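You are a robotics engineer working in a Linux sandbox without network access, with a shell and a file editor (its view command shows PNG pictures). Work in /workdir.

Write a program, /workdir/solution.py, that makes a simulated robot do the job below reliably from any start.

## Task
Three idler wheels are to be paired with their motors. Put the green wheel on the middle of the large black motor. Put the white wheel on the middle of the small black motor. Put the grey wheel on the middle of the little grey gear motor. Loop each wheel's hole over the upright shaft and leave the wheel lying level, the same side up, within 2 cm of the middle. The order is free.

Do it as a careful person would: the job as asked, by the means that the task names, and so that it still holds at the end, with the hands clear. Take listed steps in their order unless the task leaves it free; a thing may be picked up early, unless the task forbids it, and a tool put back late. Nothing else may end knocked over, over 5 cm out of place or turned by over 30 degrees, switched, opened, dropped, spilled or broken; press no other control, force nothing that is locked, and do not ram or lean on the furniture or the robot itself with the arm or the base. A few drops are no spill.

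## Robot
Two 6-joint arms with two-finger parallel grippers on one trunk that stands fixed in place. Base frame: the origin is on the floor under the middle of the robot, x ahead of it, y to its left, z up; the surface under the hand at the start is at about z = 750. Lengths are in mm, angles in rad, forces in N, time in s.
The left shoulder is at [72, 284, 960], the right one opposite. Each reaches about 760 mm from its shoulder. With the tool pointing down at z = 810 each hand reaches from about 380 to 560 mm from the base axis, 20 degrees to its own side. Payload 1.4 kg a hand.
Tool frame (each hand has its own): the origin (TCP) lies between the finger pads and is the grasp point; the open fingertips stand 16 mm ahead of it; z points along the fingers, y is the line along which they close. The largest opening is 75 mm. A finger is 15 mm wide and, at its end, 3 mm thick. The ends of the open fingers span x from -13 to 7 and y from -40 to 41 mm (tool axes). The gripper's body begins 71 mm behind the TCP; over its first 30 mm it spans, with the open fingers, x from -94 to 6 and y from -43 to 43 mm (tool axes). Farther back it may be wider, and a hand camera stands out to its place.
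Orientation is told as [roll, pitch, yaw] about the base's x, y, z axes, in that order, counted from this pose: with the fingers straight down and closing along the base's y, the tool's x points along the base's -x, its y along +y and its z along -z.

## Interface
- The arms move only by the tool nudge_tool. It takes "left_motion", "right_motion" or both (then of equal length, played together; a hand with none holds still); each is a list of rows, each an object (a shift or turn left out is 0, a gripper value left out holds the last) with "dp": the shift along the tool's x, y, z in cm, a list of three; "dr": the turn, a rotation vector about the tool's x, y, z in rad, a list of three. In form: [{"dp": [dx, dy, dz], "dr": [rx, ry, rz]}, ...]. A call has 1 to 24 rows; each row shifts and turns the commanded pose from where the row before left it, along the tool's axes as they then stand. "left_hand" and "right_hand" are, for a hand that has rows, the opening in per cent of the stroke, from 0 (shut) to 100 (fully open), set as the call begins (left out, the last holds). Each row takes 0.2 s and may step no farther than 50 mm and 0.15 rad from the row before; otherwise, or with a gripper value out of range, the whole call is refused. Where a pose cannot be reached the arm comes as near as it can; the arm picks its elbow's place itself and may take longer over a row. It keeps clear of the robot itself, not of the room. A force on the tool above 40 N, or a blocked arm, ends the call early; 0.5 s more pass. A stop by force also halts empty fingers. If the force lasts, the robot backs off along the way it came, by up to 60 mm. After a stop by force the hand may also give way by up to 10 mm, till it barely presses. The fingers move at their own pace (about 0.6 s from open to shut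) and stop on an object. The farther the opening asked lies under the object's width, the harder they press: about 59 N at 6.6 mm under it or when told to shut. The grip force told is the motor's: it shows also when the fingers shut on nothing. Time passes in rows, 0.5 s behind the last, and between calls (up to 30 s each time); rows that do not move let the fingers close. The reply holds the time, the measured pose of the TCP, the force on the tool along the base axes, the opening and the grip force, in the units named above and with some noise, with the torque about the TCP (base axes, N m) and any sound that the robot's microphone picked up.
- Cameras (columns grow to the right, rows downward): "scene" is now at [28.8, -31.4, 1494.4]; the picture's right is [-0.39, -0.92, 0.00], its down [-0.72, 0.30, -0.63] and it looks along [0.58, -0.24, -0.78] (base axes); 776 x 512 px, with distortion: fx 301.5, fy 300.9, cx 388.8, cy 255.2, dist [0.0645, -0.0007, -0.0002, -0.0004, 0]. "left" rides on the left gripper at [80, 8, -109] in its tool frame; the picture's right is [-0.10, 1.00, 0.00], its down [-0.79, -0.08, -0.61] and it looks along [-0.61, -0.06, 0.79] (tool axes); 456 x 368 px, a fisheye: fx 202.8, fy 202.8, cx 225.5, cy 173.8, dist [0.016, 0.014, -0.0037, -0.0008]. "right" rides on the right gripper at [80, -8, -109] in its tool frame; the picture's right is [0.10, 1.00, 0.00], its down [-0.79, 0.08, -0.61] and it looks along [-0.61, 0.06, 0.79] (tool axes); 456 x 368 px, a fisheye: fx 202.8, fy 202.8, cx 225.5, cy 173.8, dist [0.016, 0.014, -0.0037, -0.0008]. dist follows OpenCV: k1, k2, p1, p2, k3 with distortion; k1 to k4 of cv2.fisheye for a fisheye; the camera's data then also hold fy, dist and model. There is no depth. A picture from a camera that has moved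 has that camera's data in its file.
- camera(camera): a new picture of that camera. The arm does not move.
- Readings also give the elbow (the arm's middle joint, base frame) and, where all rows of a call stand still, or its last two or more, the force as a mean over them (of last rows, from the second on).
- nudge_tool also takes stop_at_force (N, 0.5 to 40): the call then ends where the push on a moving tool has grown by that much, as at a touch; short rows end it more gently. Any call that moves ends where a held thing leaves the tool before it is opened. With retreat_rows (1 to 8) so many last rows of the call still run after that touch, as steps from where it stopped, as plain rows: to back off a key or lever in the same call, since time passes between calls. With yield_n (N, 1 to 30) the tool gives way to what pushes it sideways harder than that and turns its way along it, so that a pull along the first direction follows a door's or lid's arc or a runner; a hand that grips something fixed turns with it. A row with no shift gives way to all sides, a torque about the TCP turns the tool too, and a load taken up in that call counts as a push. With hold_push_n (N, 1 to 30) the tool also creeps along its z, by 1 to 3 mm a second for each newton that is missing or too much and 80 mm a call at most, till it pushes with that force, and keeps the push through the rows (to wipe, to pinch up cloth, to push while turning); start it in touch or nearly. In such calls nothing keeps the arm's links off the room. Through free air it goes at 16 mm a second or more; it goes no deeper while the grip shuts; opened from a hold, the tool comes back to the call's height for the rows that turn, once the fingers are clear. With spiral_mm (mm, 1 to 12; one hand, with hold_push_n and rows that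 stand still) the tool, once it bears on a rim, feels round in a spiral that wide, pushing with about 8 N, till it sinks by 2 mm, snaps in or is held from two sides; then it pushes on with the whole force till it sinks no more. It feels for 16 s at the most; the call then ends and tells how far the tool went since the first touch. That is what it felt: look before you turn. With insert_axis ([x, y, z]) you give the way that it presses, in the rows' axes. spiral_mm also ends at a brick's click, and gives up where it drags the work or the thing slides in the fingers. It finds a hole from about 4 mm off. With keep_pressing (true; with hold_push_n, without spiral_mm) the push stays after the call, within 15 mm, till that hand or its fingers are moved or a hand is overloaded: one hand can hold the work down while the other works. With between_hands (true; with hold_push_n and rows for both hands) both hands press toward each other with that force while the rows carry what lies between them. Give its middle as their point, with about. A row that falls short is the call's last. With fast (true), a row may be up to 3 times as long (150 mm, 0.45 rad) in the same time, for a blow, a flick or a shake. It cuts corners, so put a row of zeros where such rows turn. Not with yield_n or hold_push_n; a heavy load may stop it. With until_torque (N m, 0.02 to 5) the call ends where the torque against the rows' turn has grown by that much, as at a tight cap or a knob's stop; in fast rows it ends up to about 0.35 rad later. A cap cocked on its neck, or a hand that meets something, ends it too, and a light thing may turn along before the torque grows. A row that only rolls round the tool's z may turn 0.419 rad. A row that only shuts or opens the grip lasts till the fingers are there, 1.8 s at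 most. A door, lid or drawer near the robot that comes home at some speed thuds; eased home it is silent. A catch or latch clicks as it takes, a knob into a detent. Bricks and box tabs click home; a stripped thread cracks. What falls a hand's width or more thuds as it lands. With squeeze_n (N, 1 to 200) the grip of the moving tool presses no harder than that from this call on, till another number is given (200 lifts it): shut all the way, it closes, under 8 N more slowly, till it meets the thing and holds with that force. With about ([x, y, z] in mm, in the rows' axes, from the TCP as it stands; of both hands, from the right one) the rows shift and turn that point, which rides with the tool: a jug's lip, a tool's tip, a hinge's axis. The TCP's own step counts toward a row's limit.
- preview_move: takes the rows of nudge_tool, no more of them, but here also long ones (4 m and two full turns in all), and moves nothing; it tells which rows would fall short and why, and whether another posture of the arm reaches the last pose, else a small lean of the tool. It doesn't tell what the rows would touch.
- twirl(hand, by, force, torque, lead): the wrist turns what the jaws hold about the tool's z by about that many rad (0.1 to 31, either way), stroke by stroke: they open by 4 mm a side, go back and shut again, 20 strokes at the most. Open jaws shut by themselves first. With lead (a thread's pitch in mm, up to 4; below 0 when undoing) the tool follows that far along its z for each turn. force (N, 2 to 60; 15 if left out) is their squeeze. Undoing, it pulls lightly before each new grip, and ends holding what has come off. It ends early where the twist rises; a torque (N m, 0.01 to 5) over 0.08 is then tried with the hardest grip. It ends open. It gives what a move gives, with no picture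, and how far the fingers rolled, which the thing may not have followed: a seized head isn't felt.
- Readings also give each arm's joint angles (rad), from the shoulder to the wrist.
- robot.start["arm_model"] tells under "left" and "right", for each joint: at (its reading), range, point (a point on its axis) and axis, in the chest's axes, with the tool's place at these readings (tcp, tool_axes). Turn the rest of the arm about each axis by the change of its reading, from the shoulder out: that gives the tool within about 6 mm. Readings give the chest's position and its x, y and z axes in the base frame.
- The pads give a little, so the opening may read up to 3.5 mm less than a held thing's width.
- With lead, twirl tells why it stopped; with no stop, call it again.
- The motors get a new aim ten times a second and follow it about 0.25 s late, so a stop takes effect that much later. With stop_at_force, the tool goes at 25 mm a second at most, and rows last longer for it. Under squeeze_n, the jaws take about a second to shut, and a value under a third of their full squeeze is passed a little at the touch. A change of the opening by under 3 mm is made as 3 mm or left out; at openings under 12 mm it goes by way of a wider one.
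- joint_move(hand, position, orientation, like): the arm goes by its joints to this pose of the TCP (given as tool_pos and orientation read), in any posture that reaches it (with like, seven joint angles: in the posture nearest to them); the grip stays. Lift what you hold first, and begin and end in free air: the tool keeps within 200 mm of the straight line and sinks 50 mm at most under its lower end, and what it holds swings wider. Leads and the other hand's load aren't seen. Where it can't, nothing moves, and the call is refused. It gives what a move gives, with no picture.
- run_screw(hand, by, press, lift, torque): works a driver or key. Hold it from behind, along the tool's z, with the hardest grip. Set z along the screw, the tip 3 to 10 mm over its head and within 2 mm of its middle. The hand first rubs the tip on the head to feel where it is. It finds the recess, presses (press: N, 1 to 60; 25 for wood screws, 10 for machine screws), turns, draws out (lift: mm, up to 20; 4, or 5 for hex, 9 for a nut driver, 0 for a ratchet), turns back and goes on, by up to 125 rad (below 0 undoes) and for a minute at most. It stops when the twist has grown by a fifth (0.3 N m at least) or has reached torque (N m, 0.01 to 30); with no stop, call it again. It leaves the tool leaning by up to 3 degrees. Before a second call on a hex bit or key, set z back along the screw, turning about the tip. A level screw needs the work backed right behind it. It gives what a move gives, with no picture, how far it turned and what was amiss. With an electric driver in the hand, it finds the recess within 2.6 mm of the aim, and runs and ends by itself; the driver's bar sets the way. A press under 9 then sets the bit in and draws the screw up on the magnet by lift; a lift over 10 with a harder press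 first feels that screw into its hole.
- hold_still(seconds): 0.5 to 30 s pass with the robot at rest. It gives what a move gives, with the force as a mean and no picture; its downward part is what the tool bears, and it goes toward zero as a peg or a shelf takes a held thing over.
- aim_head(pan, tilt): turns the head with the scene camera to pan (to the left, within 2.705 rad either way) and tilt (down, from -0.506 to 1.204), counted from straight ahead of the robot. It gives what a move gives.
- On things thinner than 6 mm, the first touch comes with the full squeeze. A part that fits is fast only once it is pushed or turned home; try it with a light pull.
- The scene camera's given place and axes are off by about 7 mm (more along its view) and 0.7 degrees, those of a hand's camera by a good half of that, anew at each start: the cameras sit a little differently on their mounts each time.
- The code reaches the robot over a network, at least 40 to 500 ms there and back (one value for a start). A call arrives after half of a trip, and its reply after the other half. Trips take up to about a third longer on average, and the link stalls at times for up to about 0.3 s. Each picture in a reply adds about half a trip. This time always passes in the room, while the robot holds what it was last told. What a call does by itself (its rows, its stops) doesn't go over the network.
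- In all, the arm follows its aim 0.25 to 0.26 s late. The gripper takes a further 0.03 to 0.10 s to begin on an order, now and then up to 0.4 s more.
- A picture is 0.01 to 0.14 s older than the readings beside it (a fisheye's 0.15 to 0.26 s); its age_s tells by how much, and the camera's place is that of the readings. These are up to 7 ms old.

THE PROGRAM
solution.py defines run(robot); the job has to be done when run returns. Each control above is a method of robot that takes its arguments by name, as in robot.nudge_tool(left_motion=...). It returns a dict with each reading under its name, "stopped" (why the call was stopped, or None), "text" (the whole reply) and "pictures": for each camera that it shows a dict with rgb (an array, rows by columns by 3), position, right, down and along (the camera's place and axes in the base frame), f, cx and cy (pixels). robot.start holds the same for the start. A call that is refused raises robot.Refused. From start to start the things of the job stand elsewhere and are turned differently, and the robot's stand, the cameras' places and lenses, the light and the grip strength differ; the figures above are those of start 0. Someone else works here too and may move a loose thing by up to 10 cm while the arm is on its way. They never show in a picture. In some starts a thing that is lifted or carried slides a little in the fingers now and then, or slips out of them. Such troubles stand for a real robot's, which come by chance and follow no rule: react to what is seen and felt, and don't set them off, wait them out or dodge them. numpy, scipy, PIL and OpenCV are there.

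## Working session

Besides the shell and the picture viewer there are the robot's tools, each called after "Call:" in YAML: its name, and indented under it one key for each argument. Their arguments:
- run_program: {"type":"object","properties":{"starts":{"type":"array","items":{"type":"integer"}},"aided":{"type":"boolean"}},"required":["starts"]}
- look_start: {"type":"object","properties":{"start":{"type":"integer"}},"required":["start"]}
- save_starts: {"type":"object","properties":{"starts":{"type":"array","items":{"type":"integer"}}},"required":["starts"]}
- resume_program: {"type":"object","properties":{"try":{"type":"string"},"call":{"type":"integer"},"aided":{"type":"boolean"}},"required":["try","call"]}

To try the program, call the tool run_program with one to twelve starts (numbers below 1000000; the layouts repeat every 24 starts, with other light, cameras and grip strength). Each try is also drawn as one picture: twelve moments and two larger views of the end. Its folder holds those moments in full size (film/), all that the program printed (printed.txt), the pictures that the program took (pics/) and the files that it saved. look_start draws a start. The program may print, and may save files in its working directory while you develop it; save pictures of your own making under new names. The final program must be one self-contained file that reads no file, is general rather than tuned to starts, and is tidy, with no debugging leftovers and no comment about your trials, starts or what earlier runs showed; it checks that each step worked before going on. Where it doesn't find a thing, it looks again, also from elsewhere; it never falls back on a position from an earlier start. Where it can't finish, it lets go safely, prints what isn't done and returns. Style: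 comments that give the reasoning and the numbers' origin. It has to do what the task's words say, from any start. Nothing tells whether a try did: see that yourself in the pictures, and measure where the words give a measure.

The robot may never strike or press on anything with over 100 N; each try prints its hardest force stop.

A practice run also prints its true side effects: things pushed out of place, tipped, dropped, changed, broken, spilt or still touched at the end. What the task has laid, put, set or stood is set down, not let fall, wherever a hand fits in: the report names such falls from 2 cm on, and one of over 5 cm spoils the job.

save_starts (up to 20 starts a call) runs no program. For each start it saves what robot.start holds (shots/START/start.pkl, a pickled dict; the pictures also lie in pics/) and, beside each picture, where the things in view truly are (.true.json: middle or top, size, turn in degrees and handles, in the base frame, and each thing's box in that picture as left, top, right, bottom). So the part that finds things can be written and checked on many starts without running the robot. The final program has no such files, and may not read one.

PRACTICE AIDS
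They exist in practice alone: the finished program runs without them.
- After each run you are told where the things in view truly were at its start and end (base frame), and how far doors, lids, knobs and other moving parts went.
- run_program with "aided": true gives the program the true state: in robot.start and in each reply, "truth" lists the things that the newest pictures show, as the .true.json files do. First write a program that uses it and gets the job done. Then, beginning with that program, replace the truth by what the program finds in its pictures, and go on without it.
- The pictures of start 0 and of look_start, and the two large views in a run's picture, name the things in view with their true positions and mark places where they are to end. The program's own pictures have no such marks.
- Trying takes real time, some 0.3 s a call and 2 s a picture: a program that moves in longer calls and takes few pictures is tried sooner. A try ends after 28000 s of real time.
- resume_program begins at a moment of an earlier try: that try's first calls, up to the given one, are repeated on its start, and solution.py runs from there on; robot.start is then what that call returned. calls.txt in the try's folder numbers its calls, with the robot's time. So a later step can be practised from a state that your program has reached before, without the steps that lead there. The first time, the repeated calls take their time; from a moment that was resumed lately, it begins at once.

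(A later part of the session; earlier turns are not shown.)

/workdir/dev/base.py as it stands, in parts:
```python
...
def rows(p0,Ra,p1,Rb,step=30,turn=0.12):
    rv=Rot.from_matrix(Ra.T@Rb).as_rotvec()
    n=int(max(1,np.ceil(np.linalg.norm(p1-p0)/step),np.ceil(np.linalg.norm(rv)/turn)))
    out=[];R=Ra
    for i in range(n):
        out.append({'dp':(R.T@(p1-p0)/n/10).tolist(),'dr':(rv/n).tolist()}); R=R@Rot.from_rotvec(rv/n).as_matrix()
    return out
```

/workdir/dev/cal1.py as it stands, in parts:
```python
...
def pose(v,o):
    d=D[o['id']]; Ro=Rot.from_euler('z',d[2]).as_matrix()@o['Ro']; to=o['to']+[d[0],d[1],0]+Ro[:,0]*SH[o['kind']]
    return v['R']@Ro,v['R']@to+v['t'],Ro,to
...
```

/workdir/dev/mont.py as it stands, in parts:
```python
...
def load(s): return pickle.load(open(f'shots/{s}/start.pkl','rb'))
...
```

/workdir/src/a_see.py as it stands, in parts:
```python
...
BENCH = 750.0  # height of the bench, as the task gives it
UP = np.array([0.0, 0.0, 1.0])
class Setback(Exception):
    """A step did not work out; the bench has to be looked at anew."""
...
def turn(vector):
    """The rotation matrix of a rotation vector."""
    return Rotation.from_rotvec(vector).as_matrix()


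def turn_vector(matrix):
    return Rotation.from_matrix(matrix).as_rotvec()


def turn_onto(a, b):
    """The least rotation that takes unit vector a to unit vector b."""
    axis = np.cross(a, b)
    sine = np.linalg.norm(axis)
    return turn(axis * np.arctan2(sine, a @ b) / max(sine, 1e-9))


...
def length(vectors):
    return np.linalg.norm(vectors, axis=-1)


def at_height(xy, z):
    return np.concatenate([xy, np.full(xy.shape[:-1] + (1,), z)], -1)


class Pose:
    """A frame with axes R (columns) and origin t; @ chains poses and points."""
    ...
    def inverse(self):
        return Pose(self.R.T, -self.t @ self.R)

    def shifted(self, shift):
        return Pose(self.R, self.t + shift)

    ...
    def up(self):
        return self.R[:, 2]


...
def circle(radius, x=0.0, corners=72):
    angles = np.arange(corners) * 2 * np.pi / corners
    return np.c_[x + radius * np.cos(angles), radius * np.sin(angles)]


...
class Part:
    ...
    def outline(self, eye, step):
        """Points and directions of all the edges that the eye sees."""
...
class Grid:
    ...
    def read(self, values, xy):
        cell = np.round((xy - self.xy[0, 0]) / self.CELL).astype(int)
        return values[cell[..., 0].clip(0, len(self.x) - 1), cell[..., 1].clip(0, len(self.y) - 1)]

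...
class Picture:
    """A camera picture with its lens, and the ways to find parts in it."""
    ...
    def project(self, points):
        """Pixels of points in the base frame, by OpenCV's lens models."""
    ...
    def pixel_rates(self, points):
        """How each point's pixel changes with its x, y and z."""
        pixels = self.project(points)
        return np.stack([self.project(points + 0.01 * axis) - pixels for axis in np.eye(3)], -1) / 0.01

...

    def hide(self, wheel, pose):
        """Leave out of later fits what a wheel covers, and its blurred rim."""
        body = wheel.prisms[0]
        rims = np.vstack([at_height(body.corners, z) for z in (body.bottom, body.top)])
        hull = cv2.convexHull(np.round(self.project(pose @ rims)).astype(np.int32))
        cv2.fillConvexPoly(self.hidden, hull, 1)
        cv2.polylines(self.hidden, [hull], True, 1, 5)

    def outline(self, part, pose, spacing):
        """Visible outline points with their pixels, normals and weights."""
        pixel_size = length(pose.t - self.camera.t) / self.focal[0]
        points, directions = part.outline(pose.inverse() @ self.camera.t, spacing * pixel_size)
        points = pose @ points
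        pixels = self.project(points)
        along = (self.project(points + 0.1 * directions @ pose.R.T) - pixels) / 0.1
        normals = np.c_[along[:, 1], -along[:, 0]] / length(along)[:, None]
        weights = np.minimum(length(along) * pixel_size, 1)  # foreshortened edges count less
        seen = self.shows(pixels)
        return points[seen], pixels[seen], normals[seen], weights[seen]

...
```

```bash
cd /workdir; python3 - <<'E'
import re
s=open('src/a_see.py').read()
old=s[s.index('    def hide(self, wheel, pose):'):s.index('    def outline(self, part, pose, spacing):')]
new='''    def hide(self, part, pose):
        """Leave out of later searches what a part covers, and its blurred rim."""
        corners = np.vstack([at_height(prism.corners, z)
                             for prism in part.prisms for z in (prism.bottom, prism.top)])
        hull = cv2.convexHull(np.round(self.project(pose @ corners)).astype(np.int32))
        cv2.fillConvexPoly(self.hidden, hull, 1)
        cv2.polylines(self.hidden, [hull], True, 1, 5)

    def dark_tip(self, root, tip):
        """The pixel at the end of a dark finger that should run from root to
        tip, or None where the background is too dark to tell."""
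        root, tip = self.project(root), self.project(tip)
        corner = np.round((root + tip) / 2).astype(int) - 32
        window = self.light[corner[1]:corner[1] + 65, corner[0]:corner[0] + 65, 0]
        dark, bright = np.percentile(window, [3, 70])
        labels = cv2.connectedComponents((window < (dark + bright) / 2).astype(np.uint8))[1]
        label = labels[tuple(np.round(root - corner).astype(int)[::-1])]
        if label == 0 or bright < 4 * dark:
            return None
        pixels = np.argwhere(labels == label)[:, ::-1] + corner
        ahead = pixels @ (tip - root) / length(tip - root)
        end = pixels[ahead > ahead.max() - 4]
        # A finger's last 4 pixels are about 5 wide; more is something else.
        return pixels[ahead > ahead.max() - 1.5].mean(0) if len(end) < 32 else None

'''
s=s.replace(old,new); open('src/a_see.py','w').write(s)
E
cat > src/b_arm.py <<'E'


# ---------------------------------------------------------------------- arms

TOOL_DOWN = np.diag([-1.0, 1.0, -1.0])  # the tool's axes at orientation zero
FINGER_CORNER = np.array([7.0, 0.0, 16.0])  # lowest point of a leaning hand
# The tallest shaft is 66 mm; the rest is for the arm's sag, lag and misreading.
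CARRY_HEIGHT = 110.0
SWING_RADIUS = 320.0  # an arm swings drawn in, short of the tall things on the bench


def heading_frame(place, heading, up=UP):
    """A frame on the bench with x along the heading; `up` is the bench's
    normal as the arm's readings have it."""
    return Pose(turn_onto(UP, up) @ turn(heading * UP), place)


def grip_pose(pitch):
    """The tool in the heading frame of a wheel that it grips by the rim.

    The fingers lean forward by `pitch`, with their corners 1.5 mm over the
    bench. The middle of the 15 mm wide pads is then up to 7.5 mm ahead of
    the corners, and right over them when they lean by 0.8.
    """
    axes = turn([0, -pitch, 0]) @ TOOL_DOWN
    return Pose(axes, [-7.5 * (1 - pitch / 0.8), 0, 1.5] - axes @ FINGER_CORNER)


def look_pose(frame, pitch):
    """Over a place and so far back that it lies well inside the hand's picture."""
    return frame @ grip_pose(pitch).shifted([-70 * pitch, 0, CARRY_HEIGHT])


class Arm:
    """One arm with its gripper and camera."""

    def __init__(self, robot, side):
        self.robot, self.side, self.readings = robot, side, robot.start
        self.mount_errors = []
        model = robot.start["arm_model"][side]
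        chest = Pose(np.array(robot.start["chest axes"]).T, robot.start["chest position"])
        real = np.ptp(model["range"], axis=1) > 0.1  # one listed joint is fixed
        self.home, self.ranges = np.array(model["at"])[real], np.array(model["range"])[real]
        self.points = (chest @ model["point"])[real]
        self.axes = (np.array(model["axis"]) @ chest.R.T)[real]
        self.axes /= length(self.axes)[:, None]
        self.home_tool = chest @ Pose(np.array(model["tool_axes"]).T, model["tcp"])
        self.shoulder = self.points[0, :2]  # the first joint turns about the vertical

    @property
    def tool(self):
        axes = Rotation.from_euler("xyz", self.readings[self.side + "_orientation"]).as_matrix()
        return Pose(axes @ TOOL_DOWN, self.readings[self.side + "_tool_pos"])

    @property
    def gap(self):
        return self.readings[self.side + "_finger_gap"]

    @property
    def holds_wheel(self):
        return 49 < self.gap < 59  # 56 mm wide, less the pads' give

    def bearing(self, place):
        x, y = place[:2] - self.shoulder
        return np.arctan2(y, x)

    def chain(self, joints):
        """The tool's axes and place, and the joints' points and axes, for
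        many postures at once."""
        R, t = np.tile(np.eye(3), (len(joints), 1, 1)), np.zeros((len(joints), 3))
        points, axes = [], []
        for point, axis, change in zip(self.points, self.axes, (joints - self.home).T):
            points.append(R @ point + t)
            axes.append(R @ axis)
            step = turn(change[:, None] * axis)
            t, R = t + np.einsum("nij,nj->ni", R, point - step @ point), R @ step
        return R @ self.home_tool.R, R @ self.home_tool.t + t, np.stack(points, 1), np.stack(axes, 1)

    def spare_reach(self, poses):
        """For each pose, by how much the arm could still stretch; -1 where it
        does not get there with 0.08 to spare in every joint."""
        goal_R, goal_t = np.array([p.R for p in poses]), np.array([p.t for p in poses])
        joints = np.tile(self.home, (len(poses), 1))
        lever = 200.0  # weighs turns against shifts
        for _ in range(30):
            R, t, points, axes = self.chain(joints)
            miss = np.c_[goal_t - t, lever * turn_vector(goal_R @ R.transpose(0, 2, 1))]
            rates = np.concatenate([np.cross(axes, t[:, None] - points), lever * axes], -1)
            step = np.linalg.solve(rates @ rates.transpose(0, 2, 1) + 50 * np.eye(len(self.home)),
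                                   rates @ miss[..., None])[..., 0]
            step /= np.maximum(np.abs(step).max(1, keepdims=True) / 0.3, 1)
            joints = np.clip(joints + step, self.ranges[:, 0] + 0.08, self.ranges[:, 1] - 0.08)
        upper_arm, forearm = (np.cross(points[:, i + 1] - points[:, i], axes[:, 1]) for i in (1, 2))
        spare = length(upper_arm) + length(forearm) - length(upper_arm + forearm)
        return np.where(length(miss) < 1, spare, -1.0)

    def round_shoulder(self, pose):
        """Bearing, radius and height of a pose, and its axes without the bearing."""
        bearing = self.bearing(pose.t)
        return np.array([bearing, length(pose.t[:2] - self.shoulder), pose.t[2]]), turn(-bearing * UP) @ pose.R

    def from_shoulder(self, cylinder, axes):
        bearing, radius, height = cylinder
        return Pose(turn(bearing * UP), [*self.shoulder, 0]) @ Pose(axes, [radius, 0, height])

    def rows_to(self, goal, step):
        """Rows from where the tool is read to be, on an arc round the shoulder.

        The command leads the soft arm by its sag and friction; rows counted
        from the reading keep that lead.
        """
        (start, start_axes), (end, end_axes) = self.round_shoulder(self.tool), self.round_shoulder(goal)
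        twist = turn_vector(start_axes.T @ end_axes)
        way = length((end - start) * [max(start[1], end[1]), 1, 1])
        count = int(max(way / step, (length(twist) + abs(end[0] - start[0])) / 0.12)) + 1
        poses = [self.from_shoulder(start + (end - start) * share, start_axes @ turn(twist * share))
                 for share in np.linspace(0, 1, count + 1)]
        steps = [before.inverse() @ after for before, after in zip(poses, poses[1:])]
        return [{"dp": (s.t / 10).tolist(), "dr": turn_vector(s.R).tolist()} for s in steps]

    def send(self, rows, **options):
        for first in range(0, len(rows), 24):
            self.readings = self.robot.nudge_tool(**{self.side + "_motion": rows[first:first + 24]}, **options)
            if self.readings["stopped"]:
                raise Setback(f"the {self.side} arm was stopped: {self.readings['stopped']}")

    def move(self, goal, step=35.0):
        """Go to a pose; the last row rests, since a picture is 0.26 s old."""
        self.send(self.rows_to(goal, step) + [{}])

    def set_fingers(self, opening, **options):
        self.send([{}] * 6, **{self.side + "_hand": opening}, **options)

    def rise(self, height):
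        """Straight up; friction swallows up to 2 cm, so the rest is made up."""
        for _ in range(3):
            missing = height - self.tool.t[2]
            if missing > 4:
                self.move(self.tool.shifted(missing * UP), 15.0)

    def drawn_in(self, pose):
        (bearing, radius, height), axes = self.round_shoulder(pose)
        return self.from_shoulder((bearing, min(radius, SWING_RADIUS), height), axes)

    def withdraw(self):
        """Up and back by the way that the plan has found clear."""
        self.rise(BENCH + 75)
        (bearing, radius, height), axes = self.round_shoulder(self.tool)
        back = min(max(radius - SWING_RADIUS, 0) / 5, 40)  # a stretched arm cannot rise straight
        height = max(height, BENCH + CARRY_HEIGHT + 20)
        self.move(self.from_shoulder((bearing, radius - back, height), axes))
        self.rise(height - 5)
        self.move(self.drawn_in(self.tool))

    def travel(self, goal):
        self.withdraw()
        self.move(self.drawn_in(goal).shifted(10 * UP))
        self.rise(goal.t[2])
        self.move(goal)

    def park(self):
        """Out to its own side, clear of the head's view and the other arm."""
        goal = self.from_shoulder((0.9 * np.sign(self.shoulder[1]), 220, 980), TOOL_DOWN)
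        if length(goal.t - self.tool.t) > 40:
            self.withdraw()
            self.rise(930)
            self.move(goal)

    def look(self):
        """A hand picture, with the camera's place put right by the fingertips.

        The camera sits about 4 mm off its given place, as much as a grip may
        be off. Each picture of the open fingers measures that.
        """
        picture = Picture(self.robot.camera(camera=self.side)["pictures"][self.side])
        if self.gap > 70:
            self.measure_mount(picture)
        if self.mount_errors:
            picture.camera = picture.camera.shifted(self.tool.R @ np.median(self.mount_errors, 0))
        return picture

    def measure_mount(self, picture):
        rates, misses = [], []
        for side in (1, -1):
            tip = self.tool @ (FINGER_CORNER + [0, side * (self.gap / 2 + 1.5), 0])  # 3 mm thick
            seen = picture.dark_tip(self.tool @ [0, side * (self.gap / 2 + 4), -8], tip)
            if seen is None:
                return
            rates.append(picture.pixel_rates(tip) @ self.tool.R)
            misses.append(picture.project(tip) - seen)
        error, residue = np.linalg.lstsq(np.vstack(rates), np.concatenate(misses), rcond=None)[:2]
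        if length(error) < 14 and residue.sum() < 4:
            self.mount_errors.append(error)
E
cat > dev/tarm.py <<'E'
import sys; sys.path.insert(0,'dev')
from tfind import *
exec(open('src/b_arm.py').read())
class R: pass
for run in sorted(glob.glob('runs/00[57]*')):
    log=pickle.load(open(run+'/log.pkl','rb')); rb=R(); rb.start=log[0][2]; A={h:Arm(rb,h) for h in('left','right')}; cnt={h:0 for h in A}
    for n,k,r in log:
        if 'left_tool_pos' in r:
            for a in A.values(): a.readings=r
        if n=='camera' and k['camera']!='scene':
            a=A[k['camera']]
            if a.gap>70: cnt[a.side]+=1; a.measure_mount(Picture(r['pictures'][a.side]))
    for h,a in A.items():
        if cnt[h]: e=np.array(a.mount_errors); print(run,h,cnt[h],len(e),np.median(e,0),e.std(0),np.abs(e-np.median(e,0)).max(0))
a=A['left']; print(a.ranges,a.shoulder,a.home)
t0=time.time()
for z in (0,110):
  for pitch in (0,.2,.4,.6,.8,1.0):
    rr=np.arange(160,740,20); s=a.spare_reach([heading_frame([*(a.shoulder+r*np.array([.9,-.436])),750+z],-.451)@grip_pose(pitch) for r in rr])
    print(z,pitch,'min r',rr[s>0].min(),dict(zip(rr[s>0][-4:].tolist(),s[s>0][-4:].round().tolist())))
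print(time.time()-t0)
E
python3 dev/tarm.py
```

```text
runs/005_start2 left 3 2 [ 7.24  1.12 -5.99] [0.21 0.07 0.15] [0.21 0.07 0.15]
numpy/_core/fromnumeric.py:3860: RuntimeWarning: Mean of empty slice.
  return _methods._mean(a, axis=axis, dtype=dtype,
numpy/_core/_methods.py:144: RuntimeWarning: invalid value encountered in scalar divide
  ret = ret.dtype.type(ret / rcount)
numpy/_core/_methods.py:222: RuntimeWarning: Degrees of freedom <= 0 for slice
  ret = _var(a, axis=axis, dtype=dtype, out=out, ddof=ddof,
numpy/_core/_methods.py:180: RuntimeWarning: invalid value encountered in divide
  arrmean = um.true_divide(arrmean, div, out=arrmean,
numpy/_core/_methods.py:214: RuntimeWarning: invalid value encountered in scalar divide
  ret = ret.dtype.type(ret / rcount)
Traceback (most recent call last):
  File "/workdir/dev/tarm.py", line 14, in <module>
    if cnt[h]: e=np.array(a.mount_errors); print(run,h,cnt[h],len(e),np.median(e,0),e.std(0),np.abs(e-np.median(e,0)).max(0))
                                                                                             ~~~~~~~~~~~~~~~~~~~~~~~~~~~~^^^
ValueError: zero-size array to reduction operation maximum which has no identity
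```

```bash
cd /workdir; cat > dev/ttip.py <<'E'
import sys; sys.path.insert(0,'dev')
from tfind import *
exec(open('src/b_arm.py').read())
class R: pass
ims=[]
for s in range(24):
    rb=R(); rb.start=pickle.load(open(f'shots/{s}/start.pkl','rb'))
    for h in('left','right'):
        a=Arm(rb,h); pic=Picture(rb.start['pictures'][h]); a.measure_mount(pic)
        for side in (1,-1):
            tip=a.tool@(FINGER_CORNER+[0,side*(a.gap/2+1.5),0]); root=a.tool@[0,side*(a.gap/2+4),-8]; seen=pic.dark_tip(root,tip)
            c=np.round((pic.project(tip)+pic.project(root))/2).astype(int)-32
            z=cv2.resize(rb.start['pictures'][h]['rgb'][c[1]:c[1]+65,c[0]:c[0]+65],None,fx=2,fy=2,interpolation=cv2.INTER_NEAREST)
            for p,col in((pic.project(tip),(255,0,0)),(pic.project(root),(0,255,0)),(seen,(0,255,255))):
                if p is not None: cv2.circle(z,tuple(((p-c)*2+.5).astype(int).tolist()),1,col,-1)
            ims.append(z)
        print(s,h[0],a.mount_errors[0].round(1) if a.mount_errors else None,end='; ')
cv2.imwrite('dev/m0.png',np.vstack([np.hstack(ims[i:i+12]) for i in range(0,48,12)])[:,:,::-1])
E
python3 dev/ttip.py
```

```text
0 l [-3.2 -4.   3.5]; 0 r [5.3 0.4 4. ]; 1 l [-4.5  7.6  4.3]; 1 r [ 3.5 -3.8 -5.3]; 2 l None; 2 r [-0.2  1.8 -2.8]; 3 l [-4.1 -3.5  2.1]; 3 r [ 4.2  1.1 -2.1]; 4 l None; 4 r None; 5 l [ 2.1  1.9 -2.3]; 5 r [ 3.3 -1.2  2. ]; 6 l [ 2.9 -1.  -3. ]; 6 r None; 7 l [4.4 0.1 1.3]; 7 r [ 5.3  1.  -3.2]; 8 l [ 5.2 -0.2 -2. ]; 8 r [-1.2  2.5 -1.5]; 9 l None; 9 r None; 10 l [-1.8 -1.6  5.2]; 10 r [ 8.8 -1.1 -0.4]; 11 l [ 2.2 -0.6  3.9]; 11 r [ 3.2 -1.6 -2.9]; 12 l [ 4.  -0.  -5.8]; 12 r [0.9 0.7 1.9]; 13 l [ 0.7 -1.4  1.4]; 13 r None; 14 l None; 14 r [ 7.2  0.2 -8.5]; 15 l [ 1.9 -4.1  4.2]; 15 r None; 16 l [ 0.3  2.6 -2.1]; 16 r [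 7.8 -3.6 -6.7]; 17 l [2.  2.7 3.4]; 17 r None; 18 l [-0.4  1.4  3.1]; 18 r None; 19 l None; 19 r [ 3.4 -0.6  0.3]; 20 l None; 20 r None; 21 l None; 21 r [-7.  -0.9 11.5]; 22 l None; 22 r [1.5 0.7 1.8]; 23 l None; 23 r None; 
```

View /workdir/dev/m0.png

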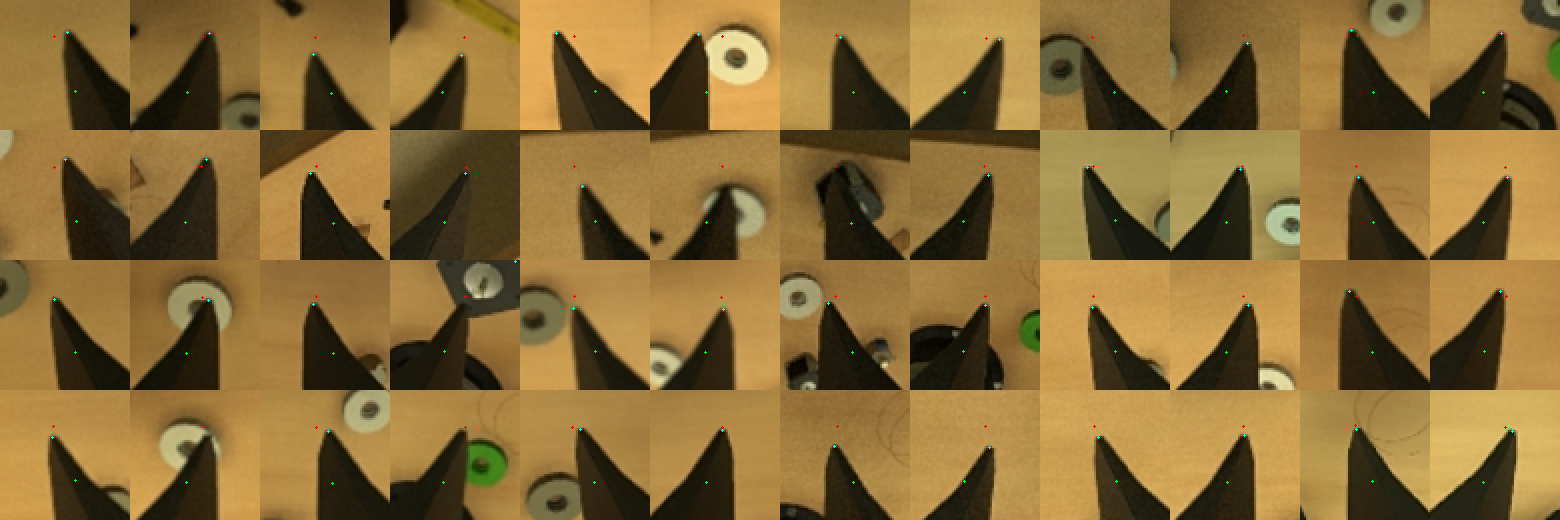

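```bash
cd /workdir; python3 - <<'E'
s=open('src/a_see.py').read()
old=s[s.index("        ahead = pixels @ (tip - root) / length(tip - root)"):s.index("    def outline(self, part, pose, spacing):")]
new='''        forward = (tip - root) / length(tip - root)
        behind = (pixels @ forward).max() - pixels @ forward
        if (behind < 4).sum() > 32:  # the end is about 5 pixels wide; more is something else
            return None
        return pixels[behind < 1.5].mean(0) + forward

'''
s=s.replace(old,new); open('src/a_see.py','w').write(s)
s=open('src/b_arm.py').read()
s=s.replace("[0, side * (self.gap / 2 + 4), -8]","[0, side * (self.gap / 2 + 7), -12]").replace("length(error) < 14 and residue.sum() < 4","length(error) < 18 and residue.sum() < 6")
open('src/b_arm.py','w').write(s)
E
sed -i 's/if cnt\[h\]: e=/if cnt[h] and not a.mount_errors: print(run,h,cnt[h],"NONE")\n        elif cnt[h]: e=/' dev/tarm.py; sed -i 's/+4),-8\]/+7),-12]/' dev/ttip.py; python3 dev/tarm.py; python3 dev/ttip.py
```

```text
runs/005_start2 left 3 2 [ 7.4   1.15 -7.46] [0.2  0.06 0.13] [0.2  0.06 0.13]
runs/005_start2 right 4 NONE
runs/007_start14 left 24 7 [-0.72 -2.57  2.92] [0.46 0.19 0.33] [0.94 0.41 0.68]
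runs/007_start14 right 10 6 [ 7.39  0.02 -9.94] [0.17 0.2  0.17] [0.39 0.36 0.33]
runs/007_start19 left 27 3 [ 7.52 -4.33 -0.74] [0.34 0.02 0.22] [0.46 0.03 0.29]
runs/007_start19 right 10 4 [ 3.31 -0.47 -0.94] [0.06 0.17 0.29] [0.09 0.29 0.4 ]
runs/007_start20 right 39 11 [ 2.19  1.26 -2.66] [0.42 0.28 0.23] [1.13 0.57 0.46]
runs/007_start7 left 4 3 [5.1  0.27 0.38] [0.18 0.11 0.27] [0.28 0.19 0.53]
runs/007_start7 right 35 13 [ 5.68  1.4  -5.12] [0.29 0.33 0.34] [0.82 0.79 0.71]
[[-2.58  3.02]
 [-1.54  2.06]
 [ 0.03  3.05]
 [-1.54  1.54]
 [ 0.03  3.11]
 [-2.06  2.06]] [ 60. 300.] [0.79 0.35 1.6  1.19 1.58 0.79]
0 0 min r 160 {420: 70.0, 440: 50.0, 460: 30.0, 480: 10.0}
0 0.2 min r 160 {480: 60.0, 500: 40.0, 520: 20.0, 540: 0.0}
0 0.4 min r 180 {520: 70.0, 540: 50.0, 560: 30.0, 580: 11.0}
0 0.6 min r 240 {580: 60.0, 600: 40.0, 620: 20.0, 640: 0.0}
0 0.8 min r 280 {620: 64.0, 640: 44.0, 660: 24.0, 680: 4.0}
0 1.0 min r 320 {660: 62.0, 680: 42.0, 700: 22.0, 720: 2.0}
110 0 min r 160 {380: 83.0, 400: 64.0, 420: 45.0, 440: 27.0}
110 0.2 min r 160 {440: 72.0, 460: 53.0, 480: 34.0, 500: 15.0}
110 0.4 min r 160 {500: 64.0, 520: 46.0, 540: 27.0, 560: 8.0}
110 0.6 min r 160 {560: 58.0, 580: 39.0, 600: 20.0, 620: 1.0}
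110 0.8 min r 160 {600: 69.0, 620: 50.0, 640: 30.0, 660: 11.0}
110 1.0 min r 280 {640: 75.0, 660: 55.0, 680: 35.0, 700: 15.0}
0.17111682891845703
0 l [-2.8 -4.   1.6]; 0 r [5.5 0.4 2.5]; 1 l [-4.4  7.7  2.9]; 1 r [ 3.9 -3.7 -7. ]; 2 l None; 2 r [-0.   1.7 -4.2]; 3 l [-3.8 -3.5  0.4]; 3 r [ 4.5  1.1 -3.8]; 4 l None; 4 r None; 5 l [ 2.4  1.9 -3.9]; 5 r [ 3.6 -1.1  0.3]; 6 l None; 6 r None; 7 l [ 4.7  0.1 -0.3]; 7 r [ 5.6  1.1 -4.8]; 8 l [ 5.5 -0.3 -3.7]; 8 r [-0.5  2.7 -3.7]; 9 l None; 9 r None; 10 l [-1.5 -1.6  3.6]; 10 r None; 11 l [ 2.5 -0.7  2.3]; 11 r [ 3.5 -1.6 -4.5]; 12 l [ 4.1  0.  -7.2]; 12 r [ 1.3  0.8 -0. ]; 13 l [ 0.8 -1.4 -0.1]; 13 r None; 14 l None; 14 r [  7.5   0.2 -10.2]; 15 l [ 2.3 -4.1  2.5]; 15 r None; 16 l [ 0.5  2.7 -3.5]; 16 r [ 8.  -3.6 -8.4]; 17 l [2.4 2.7 1.7]; 17 r None; 18 l [-0.1  1.4  1.4]; 18 r None; 19 l None; 19 r [ 3.8 -0.5 -1.4]; 20 l None; 20 r None; 21 l None; 21 r [-6.7 -0.9  9.9]; 22 l None; 22 r [1.8 0.8 0.1]; 23 l None; 23 r None; 
```

```bash
cd /workdir; sed -i 's/side \* (self.gap \/ 2 + 1.5), 0\])  # 3 mm thick/side * (self.gap \/ 2 + 0.7), 0])  # by the inner face/' src/b_arm.py; cat > dev/ttip2.py <<'E'
import sys; sys.path.insert(0,'dev')
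from tfind import *
exec(open('src/b_arm.py').read())
class R: pass
ims=[]
for run in ['runs/005_start2','runs/007_start19','runs/007_start20']:
    log=pickle.load(open(run+'/log.pkl','rb')); rb=R(); rb.start=log[0][2]; A={h:Arm(rb,h) for h in('left','right')}; c0=len(ims)
    for n,k,r in log:
        if 'left_tool_pos' in r:
            for a in A.values(): a.readings=r
        if n=='camera' and k['camera']!='scene':
            a=A[k['camera']]; pic=Picture(r['pictures'][a.side]); m=len(a.mount_errors)
            if a.gap<70: continue
            a.measure_mount(pic)
            if len(a.mount_errors)>m or len(ims)-c0>=12: continue
            for side in (1,-1):
                tip=a.tool@(FINGER_CORNER+[0,side*(a.gap/2+.7),0]); root=a.tool@[0,side*(a.gap/2+7),-12]; seen=pic.dark_tip(root,tip)
                c=np.round((pic.project(tip)+pic.project(root))/2).astype(int)-32
                z=cv2.resize(r['pictures'][a.side]['rgb'][c[1]:c[1]+65,c[0]:c[0]+65],None,fx=2,fy=2,interpolation=cv2.INTER_NEAREST)
                for p,col in((pic.project(tip),(255,0,0)),(pic.project(root),(0,255,0)),(seen,(0,255,255))):
                    if p is not None: cv2.circle(z,tuple(((p-c)*2+.5).astype(int).tolist()),1,col,-1)
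                ims.append(z)
ims+=[ims[0]*0]*12
cv2.imwrite('dev/m0.png',np.vstack([np.hstack(ims[i:i+12]) for i in range(0,36,12)])[:,:,::-1])
E
python3 dev/ttip2.py
```

```text
(no output)
```

View /workdir/dev/m0.png

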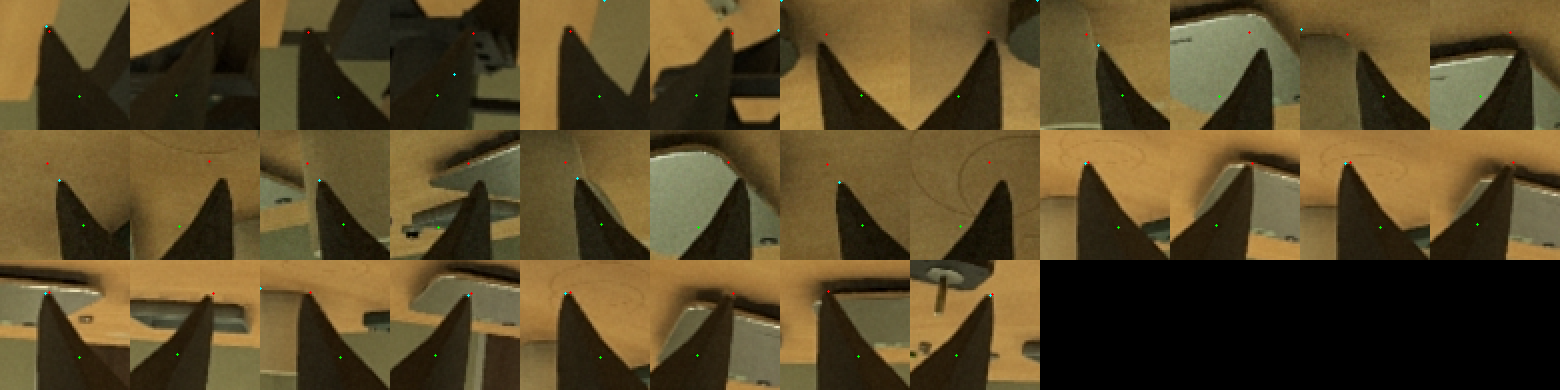

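```bash
cd /workdir; python3 - <<'E'
s=open('src/a_see.py').read()
s=s.replace("cv2.connectedComponents((window < (dark + bright) / 2).astype(np.uint8))[1]","cv2.connectedComponents((window < 0.8 * dark + 0.2 * bright).astype(np.uint8))[1]")
s=s.replace("np.percentile(window, [3, 70])","np.percentile(window, [12, 70])")
s=s.replace("corner = np.round((root + tip) / 2).astype(int) - 32\n        window = self.light[corner[1]:corner[1] + 65, corner[0]:corner[0] + 65, 0]","corner = np.round((root + tip) / 2).astype(int) - 40\n        window = self.light[corner[1]:corner[1] + 81, corner[0]:corner[0] + 81, 0]")
old=s[s.index("        forward = (tip - root) / length(tip - root)"):s.index("    def outline(self, part, pose, spacing):")]
new='''        pixels = pixels[length(pixels - tip) < 24]
        if len(pixels) == 0:
            return None
        forward = (tip - root) / length(tip - root)
        behind = (pixels @ forward).max() - pixels @ forward
        if (behind < 4).sum() > 26:  # the end is about 4 pixels wide; more is something else
            return None
        return pixels[behind < 1.5].mean(0) + 2 * forward  # blur rounds the end off

'''
s=s.replace(old,new)
open('src/a_see.py','w').write(s)
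s=open('src/b_arm.py').read()
s=s.replace("[0, side * (self.gap / 2 + 7), -12]","[0, side * (self.gap / 2 + 5), -20]")
open('src/b_arm.py','w').write(s)
E
sed -i 's/+7),-12\]/+5),-20]/' dev/ttip.py dev/ttip2.py; python3 dev/tarm.py | head -9; python3 dev/ttip.py
```

```text
runs/005_start2 left 3 3 [ 6.12  1.14 -5.52] [0.11 0.19 1.29] [0.15 0.39 2.62]
runs/005_start2 right 4 1 [-1.64  1.44 -1.25] [0. 0. 0.] [0. 0. 0.]
runs/007_start14 left 24 12 [-2.45 -2.63  5.32] [1.14 0.23 0.48] [3.69 0.44 0.85]
runs/007_start14 right 10 6 [ 5.46  0.23 -7.58] [0.14 0.19 0.12] [0.25 0.33 0.23]
runs/007_start19 left 27 19 [ 5.92 -4.3   1.85] [0.32 0.21 0.37] [0.74 0.58 1.22]
runs/007_start19 right 10 7 [ 1.73 -0.41  1.76] [0.14 0.17 0.12] [0.27 0.27 0.25]
runs/007_start20 right 39 15 [ 0.62  1.43 -0.64] [0.34 0.24 0.47] [0.89 0.43 1.71]
runs/007_start7 left 4 3 [2.89 0.03 3.69] [0.29 0.19 0.27] [0.61 0.38 0.44]
runs/007_start7 right 35 16 [ 3.67  1.52 -2.45] [0.32 0.33 0.35] [0.73 0.82 0.92]
0 l [-4.8 -4.2  4.9]; 0 r [4.  0.6 5.3]; 1 l [-6.1  7.7  5.6]; 1 r [ 1.9 -3.6 -3.9]; 2 l None; 2 r [-1.5  2.1 -2.1]; 3 l [-5.8 -3.7  3.5]; 3 r [ 2.5  1.2 -1.1]; 4 l [ 7.2 -3.6  0.6]; 4 r None; 5 l [ 0.5  2.  -1.4]; 5 r [ 1.7 -1.   3.3]; 6 l None; 6 r None; 7 l [ 2.7 -0.2  3. ]; 7 r [ 3.5  1.2 -2.3]; 8 l [ 3.8 -0.2 -1.8]; 8 r [-2.5  3.  -1.1]; 9 l [ 4.6 -0.5 -2.5]; 9 r None; 10 l [-3.3 -1.7  6.4]; 10 r [ 8.  -1.1 -0.1]; 11 l [ 0.7 -0.9  4.7]; 11 r [ 1.6 -1.5 -2. ]; 12 l [ 2.5 -0.2 -5.1]; 12 r [-1.2  0.8  3.3]; 13 l [-0.5 -1.4  1.8]; 13 r [-1.1 -1.8 -0.9]; 14 l None; 14 r [ 5.4  0.4 -7.6]; 15 l [ 0.4 -4.2  5.1]; 15 r None; 16 l [-1.5  2.4 -1.2]; 16 r [ 6.2 -3.4 -5.6]; 17 l [0.7 2.7 3.9]; 17 r None; 18 l [-2.3  1.3  4.9]; 18 r None; 19 l [ 5.2 -4.4  2.2]; 19 r [ 2.1 -0.4  1.7]; 20 l [ 3.7  1.4 -1.8];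 20 r None; 21 l None; 21 r [-8.5 -0.8 12.8]; 22 l None; 22 r [0.1 0.6 3. ]; 23 l [-2.   2.6  1.4]; 23 r None; 
```

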